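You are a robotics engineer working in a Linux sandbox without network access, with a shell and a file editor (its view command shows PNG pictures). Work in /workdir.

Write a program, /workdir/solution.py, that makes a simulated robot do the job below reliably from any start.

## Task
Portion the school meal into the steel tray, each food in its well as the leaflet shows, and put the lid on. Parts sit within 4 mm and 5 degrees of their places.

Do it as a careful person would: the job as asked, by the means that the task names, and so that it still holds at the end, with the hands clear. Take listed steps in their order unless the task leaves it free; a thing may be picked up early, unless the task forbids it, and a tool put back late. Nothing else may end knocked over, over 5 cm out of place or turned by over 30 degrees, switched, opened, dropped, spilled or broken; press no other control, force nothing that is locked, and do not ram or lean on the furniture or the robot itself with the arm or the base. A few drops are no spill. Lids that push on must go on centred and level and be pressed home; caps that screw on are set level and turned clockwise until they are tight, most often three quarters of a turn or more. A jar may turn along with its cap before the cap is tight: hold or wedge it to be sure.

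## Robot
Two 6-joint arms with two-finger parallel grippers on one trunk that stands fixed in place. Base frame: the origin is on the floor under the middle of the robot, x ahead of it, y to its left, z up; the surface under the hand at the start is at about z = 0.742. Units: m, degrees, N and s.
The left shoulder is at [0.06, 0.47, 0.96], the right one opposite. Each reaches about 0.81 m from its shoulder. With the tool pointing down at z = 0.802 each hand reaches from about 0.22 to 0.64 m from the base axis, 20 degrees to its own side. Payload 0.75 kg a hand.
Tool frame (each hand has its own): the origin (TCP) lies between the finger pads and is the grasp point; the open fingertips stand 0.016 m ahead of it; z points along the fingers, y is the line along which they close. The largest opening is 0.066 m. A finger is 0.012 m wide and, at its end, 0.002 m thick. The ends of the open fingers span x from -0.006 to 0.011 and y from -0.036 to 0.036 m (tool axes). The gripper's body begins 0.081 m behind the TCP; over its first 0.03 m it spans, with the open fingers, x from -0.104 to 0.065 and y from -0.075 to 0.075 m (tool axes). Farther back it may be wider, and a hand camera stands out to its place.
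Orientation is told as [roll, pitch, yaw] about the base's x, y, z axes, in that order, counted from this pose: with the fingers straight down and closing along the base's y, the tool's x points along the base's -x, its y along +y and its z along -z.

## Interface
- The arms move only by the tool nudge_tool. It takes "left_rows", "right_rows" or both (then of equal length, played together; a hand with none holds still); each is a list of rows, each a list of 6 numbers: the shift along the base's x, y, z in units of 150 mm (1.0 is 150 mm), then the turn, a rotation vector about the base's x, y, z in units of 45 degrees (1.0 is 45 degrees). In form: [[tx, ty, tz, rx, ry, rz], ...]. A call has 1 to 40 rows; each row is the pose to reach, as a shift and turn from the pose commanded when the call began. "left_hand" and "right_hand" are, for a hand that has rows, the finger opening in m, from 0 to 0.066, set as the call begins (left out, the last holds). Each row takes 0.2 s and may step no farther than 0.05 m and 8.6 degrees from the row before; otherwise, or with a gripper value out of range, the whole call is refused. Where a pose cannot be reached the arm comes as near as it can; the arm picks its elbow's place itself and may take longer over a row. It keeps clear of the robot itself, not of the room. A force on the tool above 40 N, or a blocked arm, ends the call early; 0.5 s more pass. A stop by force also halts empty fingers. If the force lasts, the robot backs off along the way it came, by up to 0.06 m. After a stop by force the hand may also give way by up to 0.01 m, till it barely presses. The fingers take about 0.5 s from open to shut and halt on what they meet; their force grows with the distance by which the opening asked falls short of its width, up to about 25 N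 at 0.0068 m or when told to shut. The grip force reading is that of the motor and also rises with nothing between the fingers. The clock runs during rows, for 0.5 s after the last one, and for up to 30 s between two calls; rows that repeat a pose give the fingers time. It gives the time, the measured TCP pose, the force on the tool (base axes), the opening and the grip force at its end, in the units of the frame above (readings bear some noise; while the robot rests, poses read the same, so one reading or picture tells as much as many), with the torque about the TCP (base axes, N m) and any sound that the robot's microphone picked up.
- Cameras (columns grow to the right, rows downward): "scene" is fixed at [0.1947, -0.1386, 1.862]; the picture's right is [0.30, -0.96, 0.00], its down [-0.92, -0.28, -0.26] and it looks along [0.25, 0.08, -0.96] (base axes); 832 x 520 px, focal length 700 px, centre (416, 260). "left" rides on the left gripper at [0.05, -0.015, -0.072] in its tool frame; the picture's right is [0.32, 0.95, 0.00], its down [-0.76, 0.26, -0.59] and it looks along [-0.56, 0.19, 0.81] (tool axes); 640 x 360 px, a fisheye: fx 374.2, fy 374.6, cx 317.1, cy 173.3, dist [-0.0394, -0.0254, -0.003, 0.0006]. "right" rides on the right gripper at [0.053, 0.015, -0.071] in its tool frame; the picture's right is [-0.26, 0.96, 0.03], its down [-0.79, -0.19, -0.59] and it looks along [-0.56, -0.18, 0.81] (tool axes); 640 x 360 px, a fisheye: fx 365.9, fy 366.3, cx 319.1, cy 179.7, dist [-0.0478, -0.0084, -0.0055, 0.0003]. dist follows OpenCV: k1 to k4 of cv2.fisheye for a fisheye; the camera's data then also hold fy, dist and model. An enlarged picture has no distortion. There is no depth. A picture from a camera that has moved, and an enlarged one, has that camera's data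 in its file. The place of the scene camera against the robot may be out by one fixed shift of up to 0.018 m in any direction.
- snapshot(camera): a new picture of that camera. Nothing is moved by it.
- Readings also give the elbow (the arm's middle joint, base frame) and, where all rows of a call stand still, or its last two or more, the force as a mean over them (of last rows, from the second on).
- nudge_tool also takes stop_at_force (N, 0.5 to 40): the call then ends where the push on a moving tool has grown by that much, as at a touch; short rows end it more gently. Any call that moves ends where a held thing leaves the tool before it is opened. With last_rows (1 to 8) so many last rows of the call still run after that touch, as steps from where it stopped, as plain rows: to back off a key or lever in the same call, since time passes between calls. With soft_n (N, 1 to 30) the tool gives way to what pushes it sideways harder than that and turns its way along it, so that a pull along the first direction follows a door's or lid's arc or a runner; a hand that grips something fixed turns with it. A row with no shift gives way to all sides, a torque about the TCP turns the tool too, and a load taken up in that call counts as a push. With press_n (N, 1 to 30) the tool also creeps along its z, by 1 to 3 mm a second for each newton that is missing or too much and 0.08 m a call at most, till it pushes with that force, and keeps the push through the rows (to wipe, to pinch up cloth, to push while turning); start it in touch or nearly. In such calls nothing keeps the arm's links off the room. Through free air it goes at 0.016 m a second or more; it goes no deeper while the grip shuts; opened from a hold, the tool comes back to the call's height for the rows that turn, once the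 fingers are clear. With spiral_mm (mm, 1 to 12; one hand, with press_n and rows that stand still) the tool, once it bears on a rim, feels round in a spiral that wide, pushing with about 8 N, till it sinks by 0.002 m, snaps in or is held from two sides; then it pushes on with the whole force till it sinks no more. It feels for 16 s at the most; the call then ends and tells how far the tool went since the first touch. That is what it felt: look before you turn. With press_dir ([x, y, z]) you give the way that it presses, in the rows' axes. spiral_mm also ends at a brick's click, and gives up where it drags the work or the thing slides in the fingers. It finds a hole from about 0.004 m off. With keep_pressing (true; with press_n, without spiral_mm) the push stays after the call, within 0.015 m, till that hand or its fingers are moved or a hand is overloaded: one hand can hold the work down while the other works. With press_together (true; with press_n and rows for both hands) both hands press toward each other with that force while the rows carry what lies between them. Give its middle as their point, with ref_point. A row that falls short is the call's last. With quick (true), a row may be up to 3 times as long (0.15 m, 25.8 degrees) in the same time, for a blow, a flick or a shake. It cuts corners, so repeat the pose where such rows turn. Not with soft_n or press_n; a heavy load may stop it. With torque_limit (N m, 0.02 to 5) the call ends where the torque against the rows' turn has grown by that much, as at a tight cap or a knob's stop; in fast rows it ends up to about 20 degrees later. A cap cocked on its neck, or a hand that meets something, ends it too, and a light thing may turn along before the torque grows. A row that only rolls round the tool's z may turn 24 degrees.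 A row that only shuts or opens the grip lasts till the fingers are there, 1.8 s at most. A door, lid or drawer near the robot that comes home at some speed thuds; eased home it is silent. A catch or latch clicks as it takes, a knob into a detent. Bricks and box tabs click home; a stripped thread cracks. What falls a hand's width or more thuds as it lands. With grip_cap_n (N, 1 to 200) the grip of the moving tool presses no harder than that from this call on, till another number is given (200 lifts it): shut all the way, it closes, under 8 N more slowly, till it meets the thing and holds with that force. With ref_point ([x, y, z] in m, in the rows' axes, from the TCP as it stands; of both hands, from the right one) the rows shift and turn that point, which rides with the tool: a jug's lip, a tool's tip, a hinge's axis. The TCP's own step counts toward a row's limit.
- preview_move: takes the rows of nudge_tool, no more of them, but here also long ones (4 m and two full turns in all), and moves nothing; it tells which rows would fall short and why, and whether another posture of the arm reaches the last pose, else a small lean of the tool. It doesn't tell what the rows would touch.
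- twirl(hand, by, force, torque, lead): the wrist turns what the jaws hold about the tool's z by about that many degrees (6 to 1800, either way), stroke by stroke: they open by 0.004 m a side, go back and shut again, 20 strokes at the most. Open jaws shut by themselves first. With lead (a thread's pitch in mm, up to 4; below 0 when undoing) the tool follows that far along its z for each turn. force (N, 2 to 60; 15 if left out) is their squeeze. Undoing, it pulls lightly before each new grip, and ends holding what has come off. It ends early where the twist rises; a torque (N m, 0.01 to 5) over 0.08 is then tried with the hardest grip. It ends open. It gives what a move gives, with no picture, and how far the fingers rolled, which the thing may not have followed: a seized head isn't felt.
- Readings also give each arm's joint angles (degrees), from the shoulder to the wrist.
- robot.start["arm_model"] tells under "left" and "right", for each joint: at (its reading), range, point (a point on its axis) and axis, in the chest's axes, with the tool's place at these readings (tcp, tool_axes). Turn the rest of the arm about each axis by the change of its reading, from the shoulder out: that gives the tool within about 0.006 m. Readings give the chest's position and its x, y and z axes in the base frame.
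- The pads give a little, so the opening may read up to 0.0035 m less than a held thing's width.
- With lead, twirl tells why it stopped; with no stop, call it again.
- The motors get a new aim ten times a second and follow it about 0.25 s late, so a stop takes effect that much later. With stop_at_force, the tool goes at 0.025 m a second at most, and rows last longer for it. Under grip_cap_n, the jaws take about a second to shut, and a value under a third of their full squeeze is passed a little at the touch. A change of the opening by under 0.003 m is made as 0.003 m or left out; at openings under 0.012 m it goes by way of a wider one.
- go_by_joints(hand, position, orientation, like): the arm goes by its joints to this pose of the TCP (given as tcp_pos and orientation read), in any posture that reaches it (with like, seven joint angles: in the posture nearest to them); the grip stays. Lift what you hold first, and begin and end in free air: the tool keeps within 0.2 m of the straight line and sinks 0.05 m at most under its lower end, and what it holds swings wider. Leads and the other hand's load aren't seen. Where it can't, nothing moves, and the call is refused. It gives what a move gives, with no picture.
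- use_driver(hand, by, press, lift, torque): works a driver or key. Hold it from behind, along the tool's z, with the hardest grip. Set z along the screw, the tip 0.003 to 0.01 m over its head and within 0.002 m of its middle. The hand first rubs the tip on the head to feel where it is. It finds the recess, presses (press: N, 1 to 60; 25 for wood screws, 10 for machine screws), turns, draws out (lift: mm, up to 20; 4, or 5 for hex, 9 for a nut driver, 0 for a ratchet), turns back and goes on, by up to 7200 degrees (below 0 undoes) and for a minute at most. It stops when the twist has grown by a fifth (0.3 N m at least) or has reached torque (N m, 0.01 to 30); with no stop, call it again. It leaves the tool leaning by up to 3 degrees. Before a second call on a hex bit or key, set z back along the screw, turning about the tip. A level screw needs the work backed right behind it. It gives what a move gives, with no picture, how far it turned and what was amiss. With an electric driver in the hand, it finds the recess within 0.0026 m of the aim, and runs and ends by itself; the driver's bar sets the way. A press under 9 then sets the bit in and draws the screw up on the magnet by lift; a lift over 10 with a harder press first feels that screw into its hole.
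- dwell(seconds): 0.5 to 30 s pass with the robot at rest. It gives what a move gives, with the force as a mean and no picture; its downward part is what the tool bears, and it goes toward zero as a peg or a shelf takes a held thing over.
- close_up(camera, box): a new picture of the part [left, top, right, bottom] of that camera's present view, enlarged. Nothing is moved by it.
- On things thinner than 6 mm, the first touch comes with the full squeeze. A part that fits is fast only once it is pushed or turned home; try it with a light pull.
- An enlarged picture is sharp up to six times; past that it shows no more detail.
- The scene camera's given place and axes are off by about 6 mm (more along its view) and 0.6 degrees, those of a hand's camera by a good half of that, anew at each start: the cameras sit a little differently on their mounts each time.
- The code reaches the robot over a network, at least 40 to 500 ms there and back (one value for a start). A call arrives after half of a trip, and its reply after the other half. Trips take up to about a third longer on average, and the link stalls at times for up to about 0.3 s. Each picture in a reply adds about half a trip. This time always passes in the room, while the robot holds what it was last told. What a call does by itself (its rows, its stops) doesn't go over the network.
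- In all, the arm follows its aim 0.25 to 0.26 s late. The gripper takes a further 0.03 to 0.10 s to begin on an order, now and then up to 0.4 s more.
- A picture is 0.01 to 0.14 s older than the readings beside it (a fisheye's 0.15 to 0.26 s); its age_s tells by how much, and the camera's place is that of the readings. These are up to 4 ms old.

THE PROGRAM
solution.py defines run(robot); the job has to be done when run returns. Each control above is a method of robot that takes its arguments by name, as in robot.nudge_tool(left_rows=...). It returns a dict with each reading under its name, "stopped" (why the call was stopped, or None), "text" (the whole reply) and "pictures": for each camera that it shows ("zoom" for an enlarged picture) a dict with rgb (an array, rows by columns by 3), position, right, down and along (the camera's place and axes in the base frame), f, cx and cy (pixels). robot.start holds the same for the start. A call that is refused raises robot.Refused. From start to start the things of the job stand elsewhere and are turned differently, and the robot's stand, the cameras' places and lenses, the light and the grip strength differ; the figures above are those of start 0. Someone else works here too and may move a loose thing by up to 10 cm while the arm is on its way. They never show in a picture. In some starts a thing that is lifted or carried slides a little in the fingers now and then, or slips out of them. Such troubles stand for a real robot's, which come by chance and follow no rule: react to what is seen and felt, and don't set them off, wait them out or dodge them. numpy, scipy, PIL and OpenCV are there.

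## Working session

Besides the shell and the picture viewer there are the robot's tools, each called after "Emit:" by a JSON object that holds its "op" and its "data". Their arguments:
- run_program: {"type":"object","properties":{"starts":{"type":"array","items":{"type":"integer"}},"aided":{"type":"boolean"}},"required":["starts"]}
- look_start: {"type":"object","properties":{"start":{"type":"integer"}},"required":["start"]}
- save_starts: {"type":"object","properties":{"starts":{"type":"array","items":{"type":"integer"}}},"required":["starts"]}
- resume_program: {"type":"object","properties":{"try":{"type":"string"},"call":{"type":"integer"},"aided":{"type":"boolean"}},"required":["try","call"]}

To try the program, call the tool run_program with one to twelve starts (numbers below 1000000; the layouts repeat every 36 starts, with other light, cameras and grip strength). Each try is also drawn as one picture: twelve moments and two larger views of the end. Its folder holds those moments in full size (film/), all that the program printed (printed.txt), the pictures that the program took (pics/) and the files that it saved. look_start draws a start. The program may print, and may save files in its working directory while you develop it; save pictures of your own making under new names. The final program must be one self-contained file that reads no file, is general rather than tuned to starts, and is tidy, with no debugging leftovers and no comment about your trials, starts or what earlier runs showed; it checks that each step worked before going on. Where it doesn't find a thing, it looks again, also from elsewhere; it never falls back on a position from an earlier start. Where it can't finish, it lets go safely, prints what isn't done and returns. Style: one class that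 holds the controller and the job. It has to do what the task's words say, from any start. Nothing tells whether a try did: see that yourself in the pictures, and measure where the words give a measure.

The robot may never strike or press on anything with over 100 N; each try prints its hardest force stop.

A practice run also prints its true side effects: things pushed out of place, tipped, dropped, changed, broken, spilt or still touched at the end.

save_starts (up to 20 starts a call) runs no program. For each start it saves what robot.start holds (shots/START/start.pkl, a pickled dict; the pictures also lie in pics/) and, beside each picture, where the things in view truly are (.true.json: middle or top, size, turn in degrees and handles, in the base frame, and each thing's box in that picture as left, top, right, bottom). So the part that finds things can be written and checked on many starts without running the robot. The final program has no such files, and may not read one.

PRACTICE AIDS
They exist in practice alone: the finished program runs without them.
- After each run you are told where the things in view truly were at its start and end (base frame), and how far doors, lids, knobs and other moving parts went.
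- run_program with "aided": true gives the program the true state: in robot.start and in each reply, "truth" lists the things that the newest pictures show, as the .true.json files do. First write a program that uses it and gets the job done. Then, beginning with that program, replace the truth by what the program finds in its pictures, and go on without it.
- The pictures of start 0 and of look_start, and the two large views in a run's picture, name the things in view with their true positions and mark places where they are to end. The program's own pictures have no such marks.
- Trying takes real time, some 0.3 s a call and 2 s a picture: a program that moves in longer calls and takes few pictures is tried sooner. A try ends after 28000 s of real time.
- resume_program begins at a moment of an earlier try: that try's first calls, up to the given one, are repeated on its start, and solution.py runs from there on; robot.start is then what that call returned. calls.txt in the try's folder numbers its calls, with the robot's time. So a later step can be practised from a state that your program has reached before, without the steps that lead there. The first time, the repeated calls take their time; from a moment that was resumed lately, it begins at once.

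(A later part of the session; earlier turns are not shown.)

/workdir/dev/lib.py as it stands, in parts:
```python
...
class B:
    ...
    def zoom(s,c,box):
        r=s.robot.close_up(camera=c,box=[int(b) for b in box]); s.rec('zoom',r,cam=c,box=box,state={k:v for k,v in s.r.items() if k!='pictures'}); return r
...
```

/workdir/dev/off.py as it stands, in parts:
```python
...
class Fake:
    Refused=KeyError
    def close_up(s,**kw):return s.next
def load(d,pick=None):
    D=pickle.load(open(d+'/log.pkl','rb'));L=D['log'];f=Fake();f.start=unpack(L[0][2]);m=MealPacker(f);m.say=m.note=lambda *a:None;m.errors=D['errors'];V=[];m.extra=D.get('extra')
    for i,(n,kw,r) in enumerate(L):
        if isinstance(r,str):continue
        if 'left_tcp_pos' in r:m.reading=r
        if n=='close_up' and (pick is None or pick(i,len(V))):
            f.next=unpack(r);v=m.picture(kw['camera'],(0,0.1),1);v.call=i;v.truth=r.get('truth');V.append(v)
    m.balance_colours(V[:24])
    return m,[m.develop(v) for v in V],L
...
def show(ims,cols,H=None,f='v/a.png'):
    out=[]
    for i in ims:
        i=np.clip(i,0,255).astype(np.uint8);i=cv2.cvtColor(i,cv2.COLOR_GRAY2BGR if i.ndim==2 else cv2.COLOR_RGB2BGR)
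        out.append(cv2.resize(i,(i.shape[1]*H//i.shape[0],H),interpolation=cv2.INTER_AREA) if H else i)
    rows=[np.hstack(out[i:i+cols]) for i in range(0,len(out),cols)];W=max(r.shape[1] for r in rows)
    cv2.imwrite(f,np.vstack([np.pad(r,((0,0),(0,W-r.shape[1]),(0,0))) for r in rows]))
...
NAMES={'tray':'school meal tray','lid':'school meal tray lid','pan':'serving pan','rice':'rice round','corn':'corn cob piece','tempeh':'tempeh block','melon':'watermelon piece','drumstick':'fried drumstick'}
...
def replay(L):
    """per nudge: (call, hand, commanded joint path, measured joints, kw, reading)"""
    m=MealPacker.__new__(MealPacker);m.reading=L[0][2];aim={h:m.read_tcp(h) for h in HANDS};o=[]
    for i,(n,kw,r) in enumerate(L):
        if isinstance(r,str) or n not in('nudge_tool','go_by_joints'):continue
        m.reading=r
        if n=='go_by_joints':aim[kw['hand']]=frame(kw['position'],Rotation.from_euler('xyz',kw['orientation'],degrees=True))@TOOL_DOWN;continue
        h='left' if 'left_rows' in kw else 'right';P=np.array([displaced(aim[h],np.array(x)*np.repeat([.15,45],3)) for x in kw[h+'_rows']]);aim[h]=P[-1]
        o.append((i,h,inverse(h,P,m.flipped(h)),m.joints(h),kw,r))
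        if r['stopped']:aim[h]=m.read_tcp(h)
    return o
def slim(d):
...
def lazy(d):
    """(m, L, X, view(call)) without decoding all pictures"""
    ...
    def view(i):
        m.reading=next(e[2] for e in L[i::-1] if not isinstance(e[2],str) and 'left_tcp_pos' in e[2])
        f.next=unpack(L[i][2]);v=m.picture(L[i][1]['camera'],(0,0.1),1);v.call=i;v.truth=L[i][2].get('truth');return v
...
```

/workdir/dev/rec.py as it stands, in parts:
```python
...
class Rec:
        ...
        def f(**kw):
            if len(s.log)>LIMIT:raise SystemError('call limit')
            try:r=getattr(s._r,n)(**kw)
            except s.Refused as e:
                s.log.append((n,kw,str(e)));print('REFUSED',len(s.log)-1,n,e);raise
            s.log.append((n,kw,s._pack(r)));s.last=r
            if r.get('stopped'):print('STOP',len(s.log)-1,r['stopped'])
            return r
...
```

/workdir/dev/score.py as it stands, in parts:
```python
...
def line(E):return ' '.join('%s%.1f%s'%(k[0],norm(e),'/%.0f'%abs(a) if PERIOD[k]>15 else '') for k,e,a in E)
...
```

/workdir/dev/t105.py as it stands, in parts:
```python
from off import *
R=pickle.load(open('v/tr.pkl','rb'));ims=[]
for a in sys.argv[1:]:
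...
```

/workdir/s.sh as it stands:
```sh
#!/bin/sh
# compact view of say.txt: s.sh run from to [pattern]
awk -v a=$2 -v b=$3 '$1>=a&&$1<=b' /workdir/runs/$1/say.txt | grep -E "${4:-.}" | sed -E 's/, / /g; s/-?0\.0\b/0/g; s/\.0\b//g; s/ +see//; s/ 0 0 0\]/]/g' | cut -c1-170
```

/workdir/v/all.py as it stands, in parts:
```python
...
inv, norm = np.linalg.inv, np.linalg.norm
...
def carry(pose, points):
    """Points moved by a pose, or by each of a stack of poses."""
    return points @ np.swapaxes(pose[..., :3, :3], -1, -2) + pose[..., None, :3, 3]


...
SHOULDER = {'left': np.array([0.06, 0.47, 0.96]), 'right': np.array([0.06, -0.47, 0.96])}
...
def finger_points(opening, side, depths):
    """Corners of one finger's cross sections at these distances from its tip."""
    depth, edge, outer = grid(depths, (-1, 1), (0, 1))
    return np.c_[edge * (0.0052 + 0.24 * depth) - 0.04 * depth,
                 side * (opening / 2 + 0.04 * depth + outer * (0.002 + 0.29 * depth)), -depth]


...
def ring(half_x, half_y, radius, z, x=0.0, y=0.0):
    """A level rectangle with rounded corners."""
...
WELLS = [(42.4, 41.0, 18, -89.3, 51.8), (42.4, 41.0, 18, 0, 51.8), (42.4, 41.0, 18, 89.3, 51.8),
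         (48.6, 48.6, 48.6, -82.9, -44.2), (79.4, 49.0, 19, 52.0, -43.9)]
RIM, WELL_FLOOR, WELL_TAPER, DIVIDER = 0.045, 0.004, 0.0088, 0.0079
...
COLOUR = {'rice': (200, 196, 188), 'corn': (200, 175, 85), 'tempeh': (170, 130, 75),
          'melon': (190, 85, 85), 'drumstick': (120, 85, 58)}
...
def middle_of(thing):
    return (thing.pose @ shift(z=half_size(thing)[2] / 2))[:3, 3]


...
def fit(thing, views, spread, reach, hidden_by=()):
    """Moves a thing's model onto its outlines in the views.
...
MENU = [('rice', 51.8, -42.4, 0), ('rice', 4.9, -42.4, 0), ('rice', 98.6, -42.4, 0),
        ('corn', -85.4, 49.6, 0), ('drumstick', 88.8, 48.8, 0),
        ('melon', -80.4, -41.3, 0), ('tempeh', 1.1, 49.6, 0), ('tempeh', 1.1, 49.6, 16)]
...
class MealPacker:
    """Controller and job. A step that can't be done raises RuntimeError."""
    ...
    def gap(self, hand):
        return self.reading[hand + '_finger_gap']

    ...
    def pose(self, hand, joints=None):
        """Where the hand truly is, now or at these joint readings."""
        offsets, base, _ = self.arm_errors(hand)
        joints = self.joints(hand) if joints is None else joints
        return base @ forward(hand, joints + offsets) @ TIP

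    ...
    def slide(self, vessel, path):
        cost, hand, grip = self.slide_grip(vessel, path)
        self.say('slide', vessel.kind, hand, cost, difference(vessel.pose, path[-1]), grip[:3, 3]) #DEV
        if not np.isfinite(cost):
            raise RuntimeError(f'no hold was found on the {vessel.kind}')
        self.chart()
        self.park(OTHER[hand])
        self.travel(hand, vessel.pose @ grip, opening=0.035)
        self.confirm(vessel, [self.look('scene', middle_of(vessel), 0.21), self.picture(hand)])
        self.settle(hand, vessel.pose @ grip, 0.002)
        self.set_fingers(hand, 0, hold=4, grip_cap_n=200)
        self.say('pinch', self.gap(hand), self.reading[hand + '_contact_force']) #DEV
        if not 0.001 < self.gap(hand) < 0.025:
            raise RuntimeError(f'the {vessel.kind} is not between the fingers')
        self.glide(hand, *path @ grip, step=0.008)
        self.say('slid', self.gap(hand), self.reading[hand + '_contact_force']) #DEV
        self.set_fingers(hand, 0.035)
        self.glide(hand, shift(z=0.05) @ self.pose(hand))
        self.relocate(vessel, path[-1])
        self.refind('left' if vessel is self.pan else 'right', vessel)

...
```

View /workdir/v/a.png

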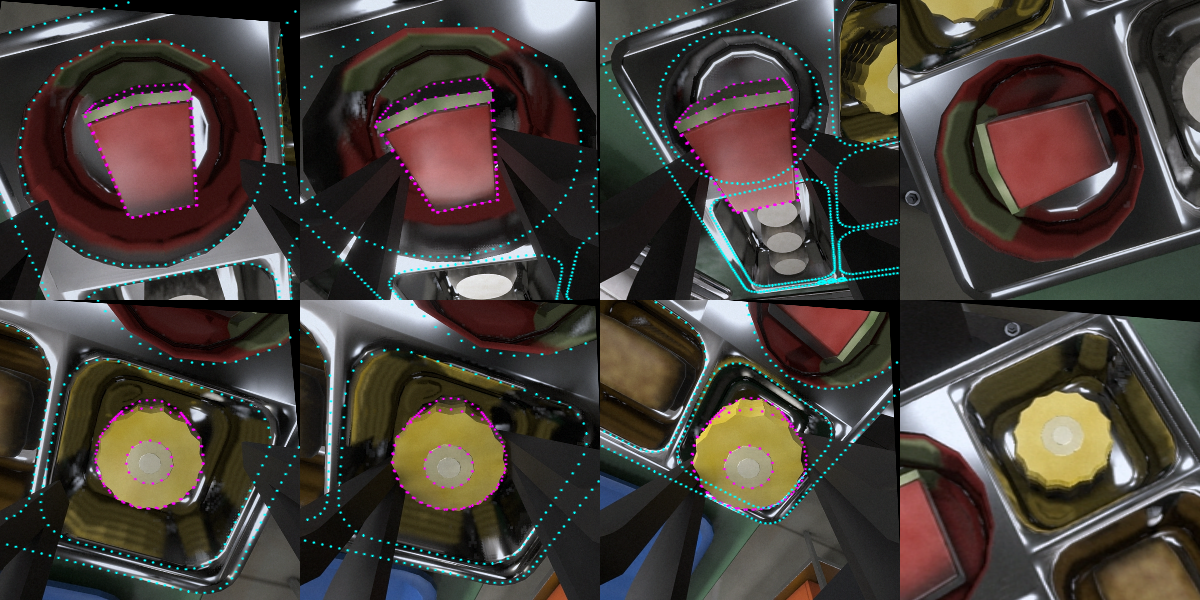

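```bash
cd /workdir/dev && cat > t106.py <<'E'
from off import *
R=pickle.load(open('v/tr.pkl','rb'));S=4.4
im=np.full((940,1280,3),255,np.uint8);px=lambda p:(int(640+S*p[0]),int(470-S*p[1]))
for a,b,rr,x,y in WELLS:cv2.polylines(im,[np.array([px(p) for p in 1e3*ring(a,b,rr,0,x,y)])],True,(0,0,0))
run=None;EV=[]
for r in R:
    if r.run!=run:
        run=r.run;D=slim('runs/'+run.replace('_','_start'));L=D['log'];X=[(c,SimpleNamespace(**a),SimpleNamespace(**b)) for c,a,b in D['extra']];m=MealPacker.__new__(MealPacker);m.errors=D['errors']
    def tt(i):return np.array(next(q for e in L[i::-1] if e[0]=='close_up' for q in e[2]['truth'] if q['name']==NAMES['tray'])['centre'])
    g=[q[0] for q in X if r.c<q[0]<r.ct and q[1].kind==r.k]
    mp,ms=1e3*(tt(g[2])-tt(g[0])),1e3*(tt(r.ct)-tt(g[2]))
    for kind,a,b,mv in (('pick',g[0],g[1],mp),('set',g[2],r.ct,ms)):
        if kind=='pick' and (not r.again or norm(ms)>1.1):continue
        best={}
        for i in range(a,b):
            if L[i][0]!='nudge_tool':continue
            m.reading=L[i][2];H=inv(r.P)@m.pose(r.h)
            if H[2,3]>.035:continue
            for side in(-1,1):
                P=carry(H,finger_points(m.gap(r.h),side,np.arange(0,.06,.0005))).reshape(-1,2,2,3)[:,:,1]
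                P=np.array([P[np.abs(P[:,e,2]-RIM*r.sc).argmin(),e] for e in(0,1)])*1e3/r.sc;w=side*H[:3,1]@P.mean(0)
                if w>best.get(side,(-1e9,))[0]:best[side]=w,P,side*H[:2,1],H[2,3]
        mv=r.P[:2,:2].T@mv[:2]
        for w,P,dr,z in best.values():
            hit=norm(mv)>1.3 and mv@dr>0
            cv2.line(im,px(P[0]),px(P[1]),((255,0,0) if kind=='set' else (255,0,255)) if hit else (0,160,0),1,cv2.LINE_AA)
            if hit:cv2.line(im,px(P.mean(0)),px(P.mean(0)[:2]+mv),(0,0,255),1,cv2.LINE_AA)
show([im],1)
E
python t106.py
```

```text
(no output)
```

View /workdir/v/a.png

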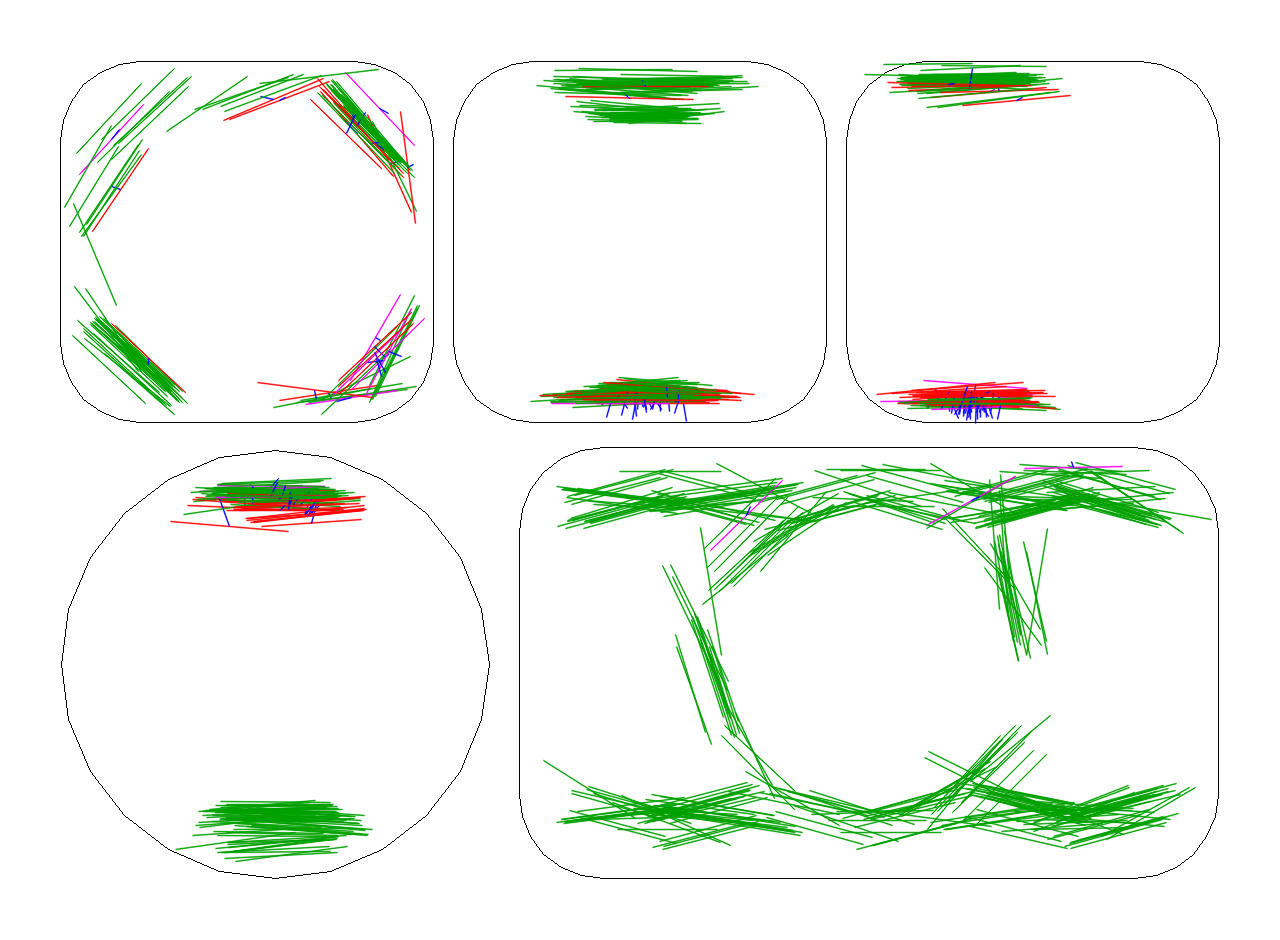

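```bash
cd /workdir/dev && cat > t105.py <<'E'
from off import *
R=pickle.load(open('v/tr.pkl','rb'));ims=[]
for a in sys.argv[1:]:
    run,c=a.split(':');r=[r for r in R if r.run==run and r.c==int(c)][0]
    D=slim('runs/'+run.replace('_','_start'));L=D['log'];X=[(c,SimpleNamespace(**a),SimpleNamespace(**b)) for c,a,b in D['extra']];m=MealPacker.__new__(MealPacker);m.errors=D['errors']
    T=[q for q in X if q[0]==r.ct and q[1].kind=='tray'][0][1];g=[q for q in X if r.c<q[0]<r.ct and q[1].kind==r.k]
    out=(r.H[:2,3]-SHOULDER[r.h][:2]);m.reading=next(e[2] for e in L[g[2][0]::-1] if 'left_tcp_pos' in e[2]);held=inv(m.pose(r.h))@g[2][2].pose
    print(a,r.h,'radial in tray',(r.P[:2,:2].T@out).round(2),'g1',(r.g1-r.g0).round(1),'g2',(r.g2-r.g1).round(1),'mv',(r.P[:2,:2].T@r.local[:2]).round(1),'err',r.me.round(1),'%.0f'%r.ma)
    for i in range(g[2][0]+1,r.ct):
        n,kw,q=L[i]
        if n=='close_up':continue
        m.reading=q;H=inv(T.pose)@m.pose(r.h)@held;e=min((1e3*H[:3,3]-r.sc*np.array([x,y,z+4]) for k,x,y,z in MENU if k==r.k),key=norm)
        if H[2,3]<.07 and m.gap(r.h)<.06:print('  ',len(kw.get(r.h+'_rows',[])),e.round(1),round(1e3*m.gap(r.h),1),np.round(q[r.h+'_contact_force']).astype(int))
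E
python t105.py 042_27:420 045_535:525 045_540:496 050_576:502 051_581:299 051_612:512
```

```text
042_27:420 right radial in tray [-0.54  0.11] g1 [-0.9  0.7  0.4] g2 [-1.  -0.6  0.4] mv [2.  4.2] err [-2.5 -3.7] 3
   5 [ 2.5  2.1 41. ] 41.1 [ 0 -1 -1]
   4 [ 0.1 -0.  41.8] 41.1 [0 1 0]
   6 [ 1.4 -0.1 11.2] 41.1 [ 0 -1 -2]
   4 [ 1.  -0.1 11.3] 41.1 [ 2  0 -1]
   4 [ 0.5 -0.7 11.3] 41.1 [-3 -1  0]
   4 [-3.1 -0.9  4.1] 41.1 [-2 -1  0]
   4 [-2.5 -1.1  3.8] 41.1 [3 2 0]
   4 [-1.9 -1.1  3.5] 41.1 [-1 -1  1]
   4 [-2.  -1.   3.1] 40.5 [0 2 1]
   4 [-1.2 -0.7  3. ] 40.5 [-3 -1  1]
   2 [-1.3 -0.4  3.3] 43.5 [-1  0  0]
   2 [-1.3 -0.6  3.4] 47.4 [0 1 1]
   8 [ 2.3  1.6 53.1] 47.4 [-3 -2  0]
045_535:525 right radial in tray [-0.28  0.43] g1 [1.8 0.1 0.5] g2 [-0.3 -0.2 -0.1] mv [-4.   9.3] err [-2.8 -4.8] 7
   5 [ 0.2 -0.8 48.6] 41.9 [-6 -6 -1]
   7 [ 0.7 -0.9 10.8] 41.9 [-3 -5 -1]
   4 [-0.   0.6 11.5] 41.3 [-6 -7  1]
   4 [-1.3  3.  10.1] 41.0 [-4 -3  9]
   4 [-1.8  4.1  9.9] 41.0 [-1  0  8]
   4 [-1.8  4.1  9.7] 41.3 [-6 -7  9]
   4 [-1.8  4.3  9.5] 41.0 [-3 -2 10]
   4 [-1.8  3.9  9. ] 41.3 [-2 -2  8]
   2 [-2.2  2.6  5.3] 44.2 [-2 -2  2]
   2 [-2.7  2.9  4.9] 47.7 [2 2 6]
   8 [ 0.  -1.8 51.7] 48.3 [-6 -6  0]
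045_540:496 right radial in tray [0.24 0.33] g1 [-0.6  0.5  0.2] g2 [ 0.2  0.5 -0.3] mv [-0.2  4.8] err [-4.  -3.5] 4
   5 [ 0.8  0.3 49.7] 41.4 [1 1 0]
   7 [-0.4  1.4 11.7] 41.4 [ 2  3 -1]
   4 [ 0.5 -0.9 11.9] 41.4 [ 1  1 -1]
   4 [ 0.4 -0.   4. ] 41.2 [ 2 -1  1]
   4 [ 0.7 -0.2  3.1] 40.3 [-1 -2  3]
   4 [1.3 0.3 2.9] 40.6 [-1 -4  2]
   4 [1.1 0.2 2.8] 40.6 [ 0 -2  5]
   4 [1.2 0.2 2.7] 40.6 [-1 -2  3]
   2 [1.8 1.8 2.7] 44.2 [2 1 2]
   2 [1.9 1.8 2.8] 48.2 [1 0 2]
   8 [-1.1 -1.1 54.5] 48.2 [-1 -1  0]
050_576:502 right radial in tray [0.18 0.38] g1 [-1.2  0.   0.5] g2 [-0.2 -0.5  0.1] mv [1.7 6.5] err [-2.  -2.7] 6
   5 [ 1.7  0.6 46.8] 41.2 [ 1  1 -1]
   6 [ 1.3  0.  10.6] 41.2 [ 0  1 -1]
   4 [1.8 2.2 5.8] 40.3 [-3 -4  4]
   4 [1.  0.8 4. ] 40.3 [-3 -2  4]
   4 [1.1 0.9 3.9] 40.3 [-2 -3  6]
   4 [1.2 1.1 3.8] 40.0 [-3 -3  6]
   4 [1.1 1.2 3.7] 40.0 [-1 -1  6]
   2 [1.6 2.6 3.8] 43.1 [-1  0  2]
   2 [1.5 2.6 3.9] 46.5 [-1 -1  4]
   8 [-0.   1.1 53.8] 47.1 [ 0  0 -1]
051_581:299 right radial in tray [0.21 0.18] g1 [-0.1  0.4  0.5] g2 [1.6 0.7 3.3] mv [0.7 4.2] err [-3.6 -4.2] 4
   5 [-0.  -1.9 45.9] 41.4 [-2  0 -2]
   4 [ 1.3 -0.3 45.7] 41.4 [ 0  0 -1]
   6 [-1.2 -1.7  9.8] 41.4 [ 0  0 -2]
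   4 [ 0.  -0.5  9.6] 41.4 [ 0  1 -1]
   4 [ 0.1 -0.4  4.8] 41.1 [-4 -2 12]
   4 [-0.2 -0.8  4. ] 41.1 [-6 -3 14]
   4 [-0.2 -0.8  3.9] 41.1 [-6 -3 15]
   4 [-0.1 -0.7  3.7] 41.1 [-4 -3 14]
   4 [ 0.4 -0.   3.5] 41.1 [-3 -2 14]
   2 [0.6 0.  3.6] 44.4 [ 2  0 -1]
   2 [ 0.5 -0.7  3.7] 48.3 [ 0 -1 -1]
   8 [-0.2 -0.6 55.7] 48.3 [-2  0 -1]
051_612:512 right radial in tray [0.2  0.37] g1 [-0.3  0.1  0.3] g2 [-0.4 -0.1  1.1] mv [0.5 4.2] err [-2.9 -4. ] 6
   5 [ 1.6  0.4 46.2] 40.7 [ 3  4 -1]
   4 [ 1.1  0.7 46.4] 40.7 [ 2  3 -1]
   4 [ 0.7  0.5 46. ] 40.7 [ 2  3 -2]
   6 [-1.  -1.6 12.8] 40.7 [0 0 0]
   4 [-0.2 -0.5 12.5] 40.7 [ 1  2 -2]
   4 [-0.7 -0.7  2.5] 40.7 [-1  1 -2]
   4 [-0.6 -0.3  2.4] 40.3 [ 1  2 -1]
   2 [-0.5  0.1  2.6] 43.3 [ 0 -1  0]
   2 [ 0.4 -0.3  2.5] 47.4 [ 1  0 -1]
   8 [ 0.5  0.7 56.3] 47.4 [ 3  2 -1]
```

```bash
cd /workdir; grep -l -i "mark" dev/*.py; ls; ls start0 start0/pics
```

```text
dev/mk.py
dev/mk3.py
dev/mk4.py
dev/mk5.py
__pycache__
b.sh
dev
f.sh
mosaic.py
pics
q.sh
runs
s.sh
shots
solution.py
src
start0
tile.py
v
start0:
pics

start0/pics:
000_left.json
000_left.png
000_right.json
000_right.png
000_scene.json
000_scene.png
```

View /workdir/start0/pics/000_scene.png

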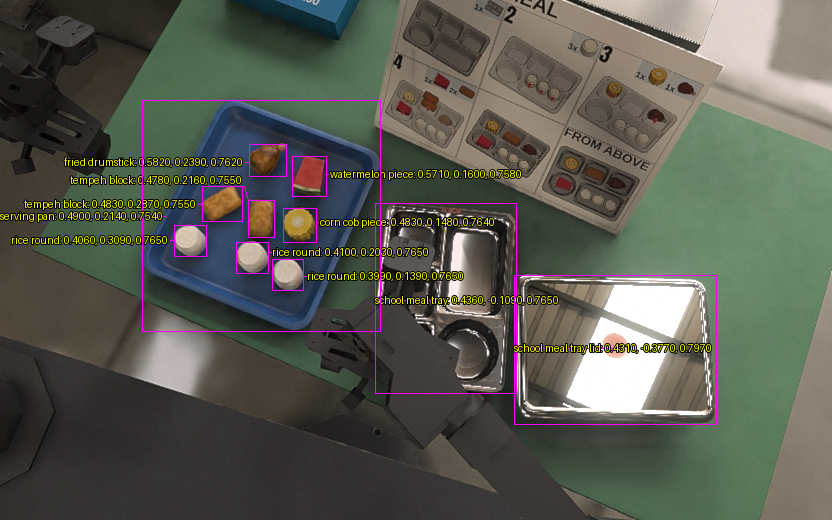

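```bash
cd /workdir && ls runs/004_start29/pics | grep png | tr '\n' ' '; ls -lt dev | tail -25; grep -l -i -E "leaflet|004_start29" dev/*.py; ls v | tr '\n' ' '
```

```text
000_left.png 000_right.png 000_scene.png 001_zoom.png 002_zoom.png 003_zoom.png 004_zoom.png 005_zoom.png 006_zoom.png -rw-r--r-- 1 agent agent  553 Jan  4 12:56 t3.py
-rw-r--r-- 1 agent agent  117 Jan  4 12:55 t1.py
-rw-r--r-- 1 agent agent  498 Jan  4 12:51 t2.py
-rw-r--r-- 1 agent agent  621 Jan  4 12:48 x1.py
-rw-r--r-- 1 agent agent 1059 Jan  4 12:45 lag2.py
-rw-r--r-- 1 agent agent  740 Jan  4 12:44 o1.py
-rw-r--r-- 1 agent agent 1087 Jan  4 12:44 top.py
-rw-r--r-- 1 agent agent  496 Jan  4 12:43 lag.py
-rw-r--r-- 1 agent agent 1008 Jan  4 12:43 cal2.py
-rw-r--r-- 1 agent agent 2201 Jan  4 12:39 e9.py
-rw-r--r-- 1 agent agent 4173 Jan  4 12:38 cal1.py
-rw-r--r-- 1 agent agent 2067 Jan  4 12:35 e8.py
-rw-r--r-- 1 agent agent 2179 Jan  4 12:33 meas.py
-rw-r--r-- 1 agent agent 1362 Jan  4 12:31 e7.py
-rw-r--r-- 1 agent agent 1708 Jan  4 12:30 fit1.py
-rw-r--r-- 1 agent agent 1744 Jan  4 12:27 e6.py
-rw-r--r-- 1 agent agent 1214 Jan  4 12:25 e5.py
-rw-r--r-- 1 agent agent 1827 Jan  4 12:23 e4.py
-rw-r--r-- 1 agent agent 1159 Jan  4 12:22 e3.py
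-rw-r--r-- 1 agent agent 4745 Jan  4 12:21 lib.py
-rw-r--r-- 1 agent agent  648 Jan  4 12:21 e2.py
-rw-r--r-- 1 agent agent 1740 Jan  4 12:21 kin.py
-rw-r--r-- 1 agent agent  853 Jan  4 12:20 cam.py
-rw-r--r-- 1 agent agent  863 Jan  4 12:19 e1.py
-rw-r--r-- 1 agent agent 2152 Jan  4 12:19 base.py
G.pkl __pycache__ all.py b.png b2.pkl bench_016.pkl bench_022_start11.pkl bench_022_start15.pkl bench_022_start4.pkl cal_100.pkl cal_101.pkl cal_102.pkl cal_103.pkl cal_11.pkl cal_14.pkl cal_15.pkl chain_100.pkl chain_101.pkl chain_102.pkl chain_103.pkl chain_11.pkl chain_14.pkl chain_15.pkl drops.pkl dry_a.txt dry_b.txt final.py fing.pkl leaf.png m0.png m1.png m2.png o1.txt o2.txt p0.txt p1.txt resume src_c10a src_c10b src_c11a src_c3 src_c4 src_c5 src_c6 src_c8a src_c9a top0.png top1.png tr.pkl trays.pkl 
```

View /workdir/v/leaf.png

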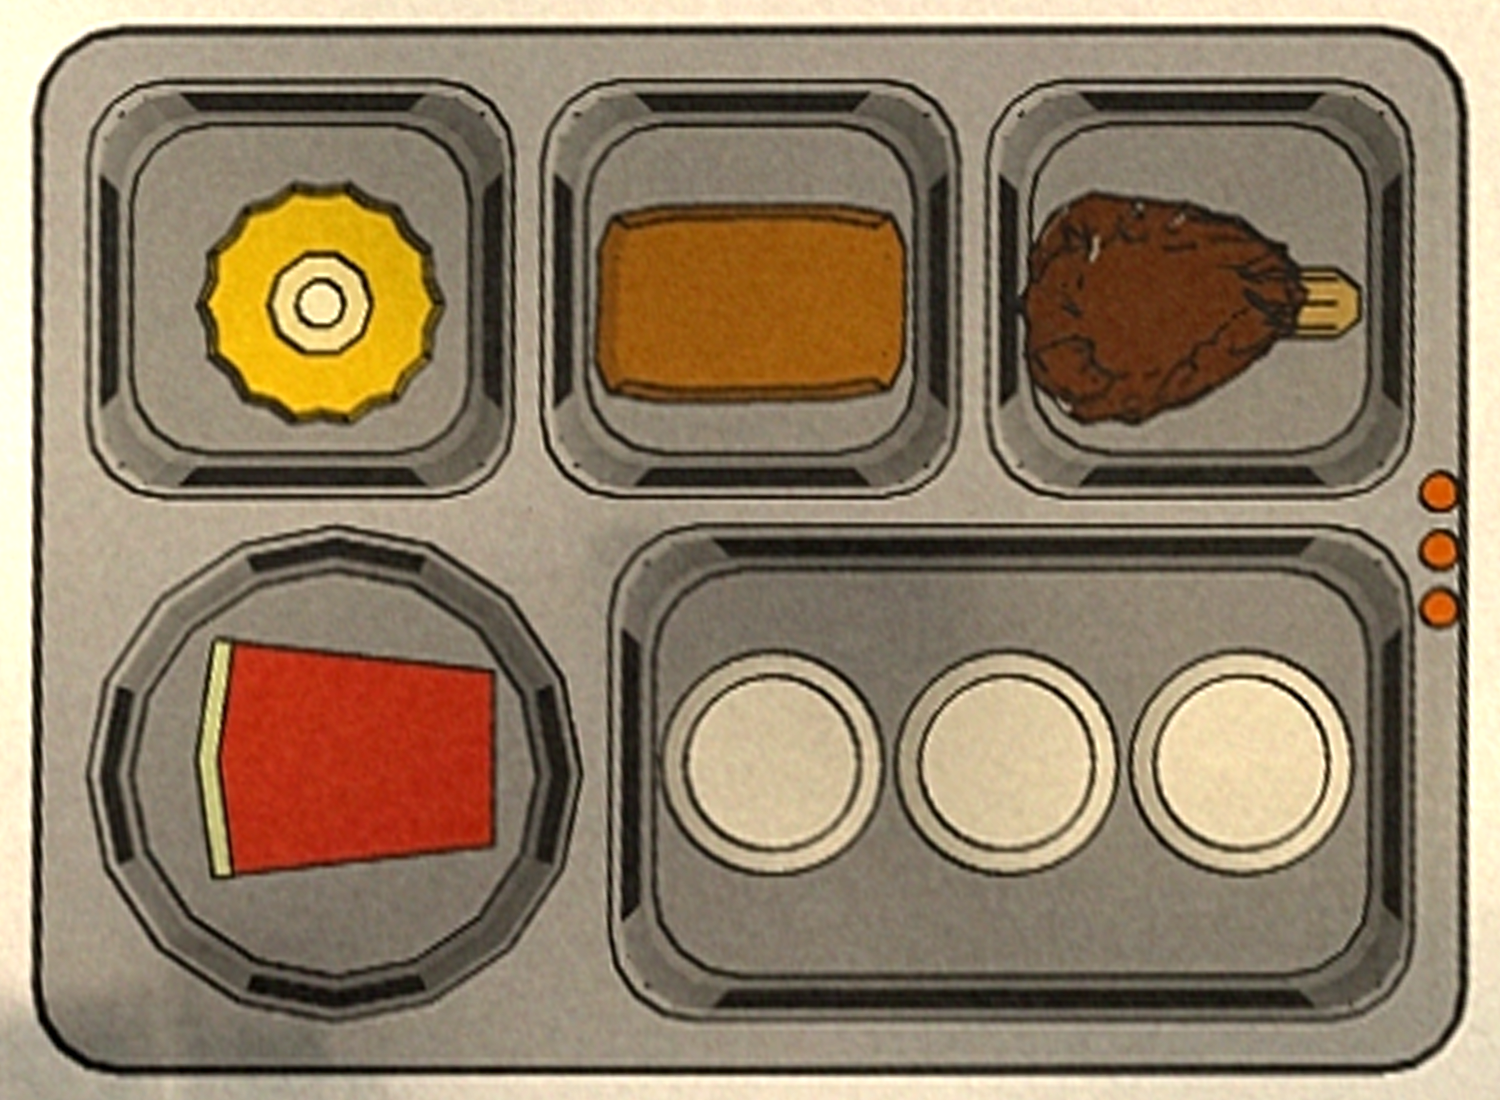

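```bash
cd /workdir/dev && python - <<'E'
from off import *
I=[cv2.imread(f)[...,::-1] for f in sorted(glob.glob('runs/004_start29/pics/*zoom.png'))];print([i.shape for i in I]);show(I,3,330)
E
```

```text
[(520, 832, 3), (520, 832, 3), (520, 832, 3), (520, 832, 3), (520, 832, 3), (520, 832, 3)]
```

View /workdir/v/a.png

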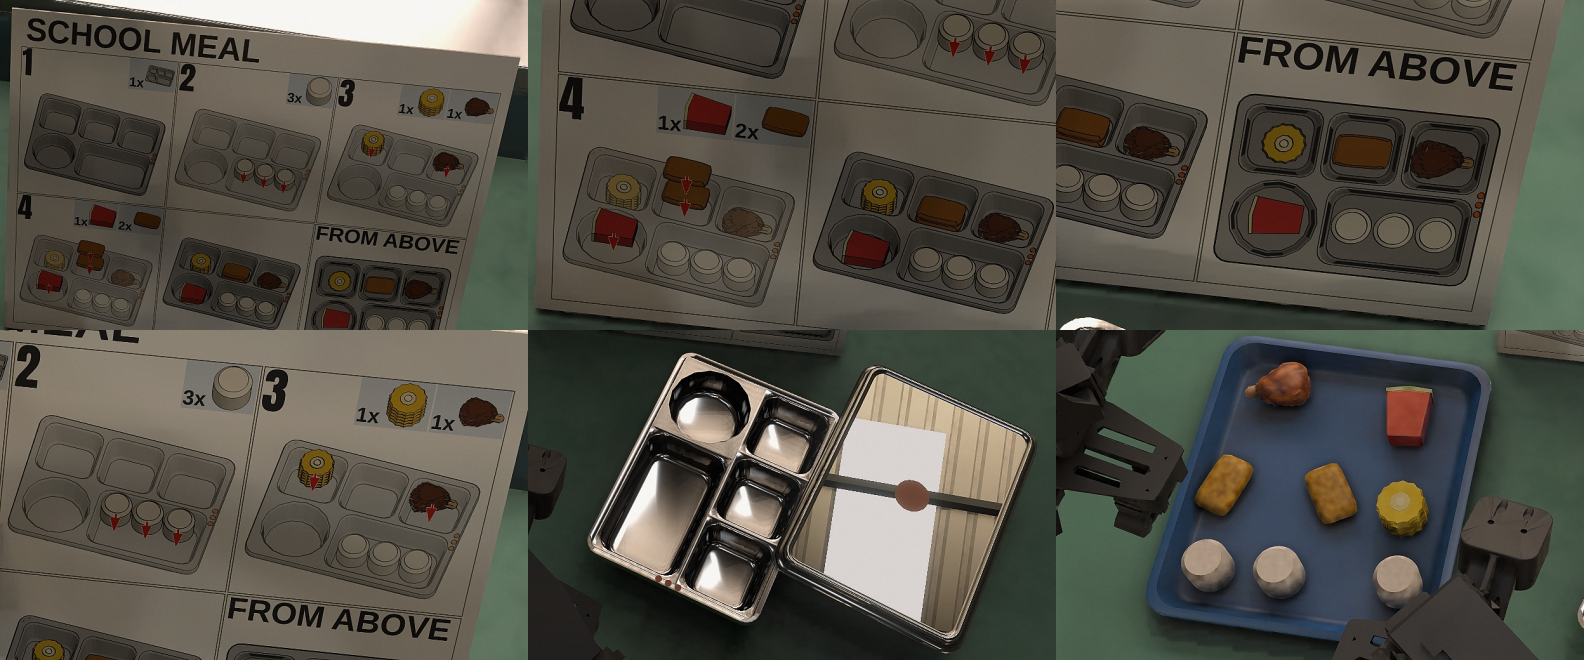

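```bash
cd /workdir
cd dev && cat > t107.py <<'E'
from off import *
R=pickle.load(open('v/tr.pkl','rb'));run=None
part=int(sys.argv[1]);runs=list(dict.fromkeys(r.run for r in R))[part::2];O=[]
for r in R:
    if r.run not in runs:continue
    if r.run!=run:run=r.run;m,L,X,view=lazy('runs/'+run.replace('_','_start'))
    g=[q for q in X if r.c<q[0]<r.ct and q[1].kind==r.k];c,T,S=[q for q in X if r.c<q[0]<r.ct and q[1].kind=='tray'][-1]
    sc,hv=view(c-1),view(c);p=middle_of(g[2][2]);p[2]=T.pose[2,3]+.02
    loc=lambda S:1e3*(carry(S.pose@inv(T.pose),p)[0]-p)
    r.both=loc(S);r.hand=loc(f:=fit(T,[hv],(0.004,0.004,0.002,0,0,1.5,0),0.008,[g[2][2]]));r.hm=f.match,f.seen
    r.hand0=loc(fit(T,[hv],(0.004,0.004,0.0,0,0,.5,0),0.008,[g[2][2]]))
    r.scene=loc(f:=fit(T,[sc],(0.004,0.004,0,0,0,1.5,0),0.008,[g[2][2]]));r.sm=f.match,f.seen
    O.append(r)
pickle.dump(O,open('v/tr%d.pkl'%part,'wb'))
E
python t107.py 0 & python t107.py 1; wait; cat > t108.py <<'E'
from off import *
R=sum([pickle.load(open('v/tr%d.pkl'%i,'rb')) for i in(0,1)],[])
print('hand match/seen',np.percentile([r.hm for r in R],[2,20,50],axis=0).T,'scene',np.percentile([r.sm for r in R],[2,20,50],axis=0).T)
for name,Q in (('rice first',[r for r in R if r.k=='rice' and not r.again]),('other first',[r for r in R if r.k!='rice' and not r.again]),('other again',[r for r in R if r.k!='rice' and r.again])):
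  for w in('both','hand','hand0','scene'):
    Y=np.concatenate([r.P[:2,:2]@r.me for r in Q]);Xs=np.vstack([np.c_[getattr(r,w)[:2],(r.H[:3,:3]@(r.g2-r.g1))[:2]] for r in Q]);b=np.linalg.lstsq(Xs,Y)[0]
    print(name,w,'size %.2f'%np.sqrt(np.mean(Xs[:,0]**2)),b.round(2),'rms %.2f > %.2f; with -1: %.2f'%(np.sqrt(np.mean(Y**2)),np.std(Y-Xs@b),np.std(Y-Xs@[-1,b[1]])))
E
python t108.py
```

```text
hand match/seen [[0.56 0.69 0.76]
 [0.2  0.3  0.39]] scene [[0.69 0.81 0.88]
 [0.17 0.36 0.53]]
rice first both size 0.67 [ 0.01 -0.74] rms 1.28 > 1.00; with -1: 1.21
rice first hand size 0.94 [-0.24 -0.75] rms 1.28 > 0.98; with -1: 1.20
rice first hand0 size 0.97 [-0.24 -0.72] rms 1.28 > 0.97; with -1: 1.22
rice first scene size 0.83 [-0.04 -0.74] rms 1.28 > 1.00; with -1: 1.28
other first both size 0.70 [-0.21 -0.21] rms 1.46 > 1.44; with -1: 1.52
other first hand size 0.87 [-0.05 -0.2 ] rms 1.46 > 1.45; with -1: 1.65
other first hand0 size 0.93 [-0.07 -0.21] rms 1.46 > 1.45; with -1: 1.68
other first scene size 0.91 [-0.11 -0.21] rms 1.46 > 1.44; with -1: 1.65
other again both size 1.47 [-0.71  0.21] rms 1.84 > 1.48; with -1: 1.55
other again hand size 1.61 [-0.55  0.24] rms 1.84 > 1.56; with -1: 1.74
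other again hand0 size 1.68 [-0.6   0.24] rms 1.84 > 1.50; with -1: 1.66
other again scene size 1.72 [-0.62  0.17] rms 1.84 > 1.48; with -1: 1.62
```

```bash
cd /workdir/dev && cat > t109.py <<'E'
from off import *
R=sum([pickle.load(open('v/tr%d.pkl'%i,'rb')) for i in(0,1)],[])
for r in R:
    s=r.g1-[48,15*(1 if r.h=='right' else -1),-88];s/=norm(s);d=r.g2-r.g1;r.al=d@s;r.pe=d-r.al*s;r.s=s
print('perp pct',np.percentile([norm(r.pe) for r in R],[50,80,90,95,98]),'along',np.percentile([r.al for r in R],[1,10,50,90,99]))
print(*[(r.run,r.k[:4],(r.g2-r.g1).round(1).tolist(),r.me.round(1).tolist()) for r in R if norm(r.pe)>1.3],sep='\n')
for k in COLOUR:
    Q=[r for r in R if r.k==k and norm(r.tmove)<1.5 and norm(r.pe)<1.3]
    o=[]
    for w in(0,.5,.75,1):
        E=np.array([r.H[:2,:2].T@(r.P[:2,:2]@r.me+w*(r.H[:3,:3]@(r.al*r.s))[:2]) for r in Q]);o.append('w%.2f mean %s rms %s'%(w,E.mean(0).round(1),np.sqrt((E**2).mean(0)).round(2)))
    print(k[:4],len(Q),*o)
E
python t109.py
```

```text
perp pct [0.42 0.76 1.01 1.21 1.93] along [-3.2  -1.45  0.17  1.61  3.49]
('042_12', 'drum', [1.1, -1.2, -0.7], [-1.8, 1.6])
('043_510', 'temp', [3.8, -1.2, 0.8], [2.8, 0.4])
('044_523', 'rice', [-3.1, 0.3, 0.9], [0.6, -0.6])
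('044_526', 'melo', [1.4, -0.0, 1.9], [-1.5, -0.0])
('044_526', 'temp', [3.8, 1.7, 1.6], [4.2, 0.8])
('045_545', 'melo', [1.0, -0.5, 2.1], [-1.6, -0.8])
('051_581', 'melo', [1.6, 0.7, 3.3], [-3.6, -4.2])
('051_646', 'temp', [2.3, 0.5, 1.2], [-2.9, 0.6])
('043_522', 'corn', [0.2, 0.9, -3.7], [-0.3, -0.9])
('045_535', 'drum', [-0.6, 0.7, -2.7], [-1.2, 3.5])
('045_540', 'rice', [-3.8, 0.1, 4.3], [-1.2, 3.2])
('050_576', 'melo', [3.0, -0.4, 0.8], [-1.6, 0.5])
('050_581', 'drum', [-0.4, 0.1, -1.9], [-0.4, 2.7])
('051_612', 'drum', [-0.1, 1.1, -1.9], [-1.0, 1.4])
('051_612', 'corn', [2.8, 0.2, -2.3], [0.2, 2.6])
rice 141 w0.00 mean [0.8 0.2] rms [1.43 0.74] w0.50 mean [0.5 0.2] rms [1.19 0.71] w0.75 mean [0.3 0.1] rms [1.13 0.7 ] w1.00 mean [0.2 0.1] rms [1.11 0.69]
corn 27 w0.00 mean [-0.2  0.1] rms [0.97 0.77] w0.50 mean [0.  0.2] rms [0.95 0.76] w0.75 mean [0.1 0.2] rms [0.99 0.77] w1.00 mean [0.3 0.2] rms [1.06 0.77]
temp 56 w0.00 mean [ 0.8 -0.1] rms [1.07 1.09] w0.50 mean [ 0.8 -0.1] rms [1.09 1.08] w0.75 mean [ 0.8 -0.1] rms [1.11 1.08] w1.00 mean [ 0.8 -0.1] rms [1.13 1.08]
melo 35 w0.00 mean [ 0.8 -0.4] rms [1.36 1.06] w0.50 mean [ 0.7 -0.4] rms [1.32 1.07] w0.75 mean [ 0.7 -0.4] rms [1.3  1.08] w1.00 mean [ 0.6 -0.4] rms [1.3  1.08]
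drum 20 w0.00 mean [0.1 0. ] rms [0.86 1.45] w0.50 mean [0.2 0.1] rms [0.92 1.46] w0.75 mean [0.3 0.1] rms [0.97 1.47] w1.00 mean [0.3 0.1] rms [1.04 1.48]
```

```bash
cd /workdir && ./s.sh 051_start620 820 945 | cut -c1-130 | grep -v -E "lid|pan|temp|melon|drum|corn"
```

```text
822 tray m0.64 s0.92 [0.7 -0.1 0.5 0 0 -0.3] err [-0.1 0.1 -0.5 0 0 0.5]
823 survey
830 tray m0.69 s2.96 [-0.1 0.1 0 0 0 -0.1] err [0 0 0 0 0 0.3]
838 found
841 tray m0.69 s0.94 [-0.2 0.2 1.1 0 0 0.2] err [0.2 -0.2 -1.1 0 0 0.2]
842 rice m0.58 s0.86 [-0.1 -1.8 0] err [0.2 -0.5 -0.5]
843 rice m0.60 s1.00 [-0.7 -2.2 0] err [0.6 -0.1 -0.5]
844 rice m0.55 s0.93 [0.4 -1.4 0] err [0.8 -1 -0.5]
850 tray m0.64 s0.92 [0.5 -0.4 0.6 0 0 -0.3] err [-0.3 0.2 -0.6 0 0 0.5]
851 rice m0.61 s2.00 [-0.7 -1.9 0] err [0.6 -0.4 -0.5]
852 == rice right 2.0788 lean 12
854 rice m0.63 s0.91 [0.6 0.7 0.2] err [-0.4 -1.2 -0.8]
858 shut 0.0444 0.0409 5.1 [0.2 0 -0.4 0.1 -0.1 0]
859 rice m0.66 s0.71 [0.3 0 0] err [0.2 -1.6 -0.5]
862 tray m0.76 s0.88 [1 -0.2 0.9 0 0 -0.7] err [-0.8 0 -0.9 0 0 0.8]
863 rice m0.92 s0.72 [0.2 -1.1 1.5 -1.3 -0.1 0] err [-0.2 0 -2.6]
867 down [0.3 0.7 0.6]
873 tray m0.62 s0.92 [0.9 -0.4 0.9 0 0 -0.3] err [-0.7 0.2 -0.9 0 0 0.5]
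874 rice m0.64 s1.00 [-0.2 0 0] err [-0.2 0.1 -0.5]
875 rice m0.54 s0.93 [-1.2 0.3 0] err [-0.4 -1 -0.5]
876 rice m0.51 s1.00 [-1 1.2 0] err [0 -0.9 -0.5]
876 == rice right 0.9282 lean 6
878 rice m0.57 s0.93 [-0.3 0.9 0.4] err [-0.1 -1.9 -0.9]
878 TROUBLE RuntimeError('the rice is no longer where it was') [('pack' 1987) ('portion' 1971) ('serve' 1927) ('transfer' 1503) ('
890 survey
898 tray m0.76 s2.98 [-0.7 0.4 0 0 0 0.1] err [0 0 0 0 0 0.3]
906 found
918 rice m0.69 s2.67 [0 0 0] err [-0.1 -0.9 -1.9]
918 stray [0.454 -0.078 0.7703] tilt 0 1.2953
921 tray m0.68 s0.94 [-0.5 -0.4 1.1 0 0 0.2] err [0.5 0.4 -1.1 0 0 0.2]
922 rice m0.61 s1.00 [0.6 -0.2 0] err [0.4 0.3 -0.5]
927 rice m0.64 s1.00 [0.9 -0.3 0] err [0.6 -0.5 -0.5]
927 improve tray 4401 1 6.1791 6.1791
927 == rice right 0.7553 lean 0
929 rice m0.73 s0.92 [0.2 0.5 0.2] err [0.5 -1 -2.1]
932 shut 0.0444 0.041 5.4 [1.1 1 1.8 0.2 -0.3 -0.1]
938 shut 0.0444 0.0414 3.8 [0.8 0.8 -0.2 0.1 -0.1 0]
939 rice m0.67 s0.61 [0.2 0.2 -0.1] err [0.4 -0.9 -2.2]
942 tray m0.79 s0.79 [0.6 -0.5 -0.2] err [-1.1 -0.1 0.2 0 0 0.2]
943 rice m0.92 s0.72 [-0.1 0.5 -0.4 0 -0.3 0] err [0.2 -0.3 -1.1]
```

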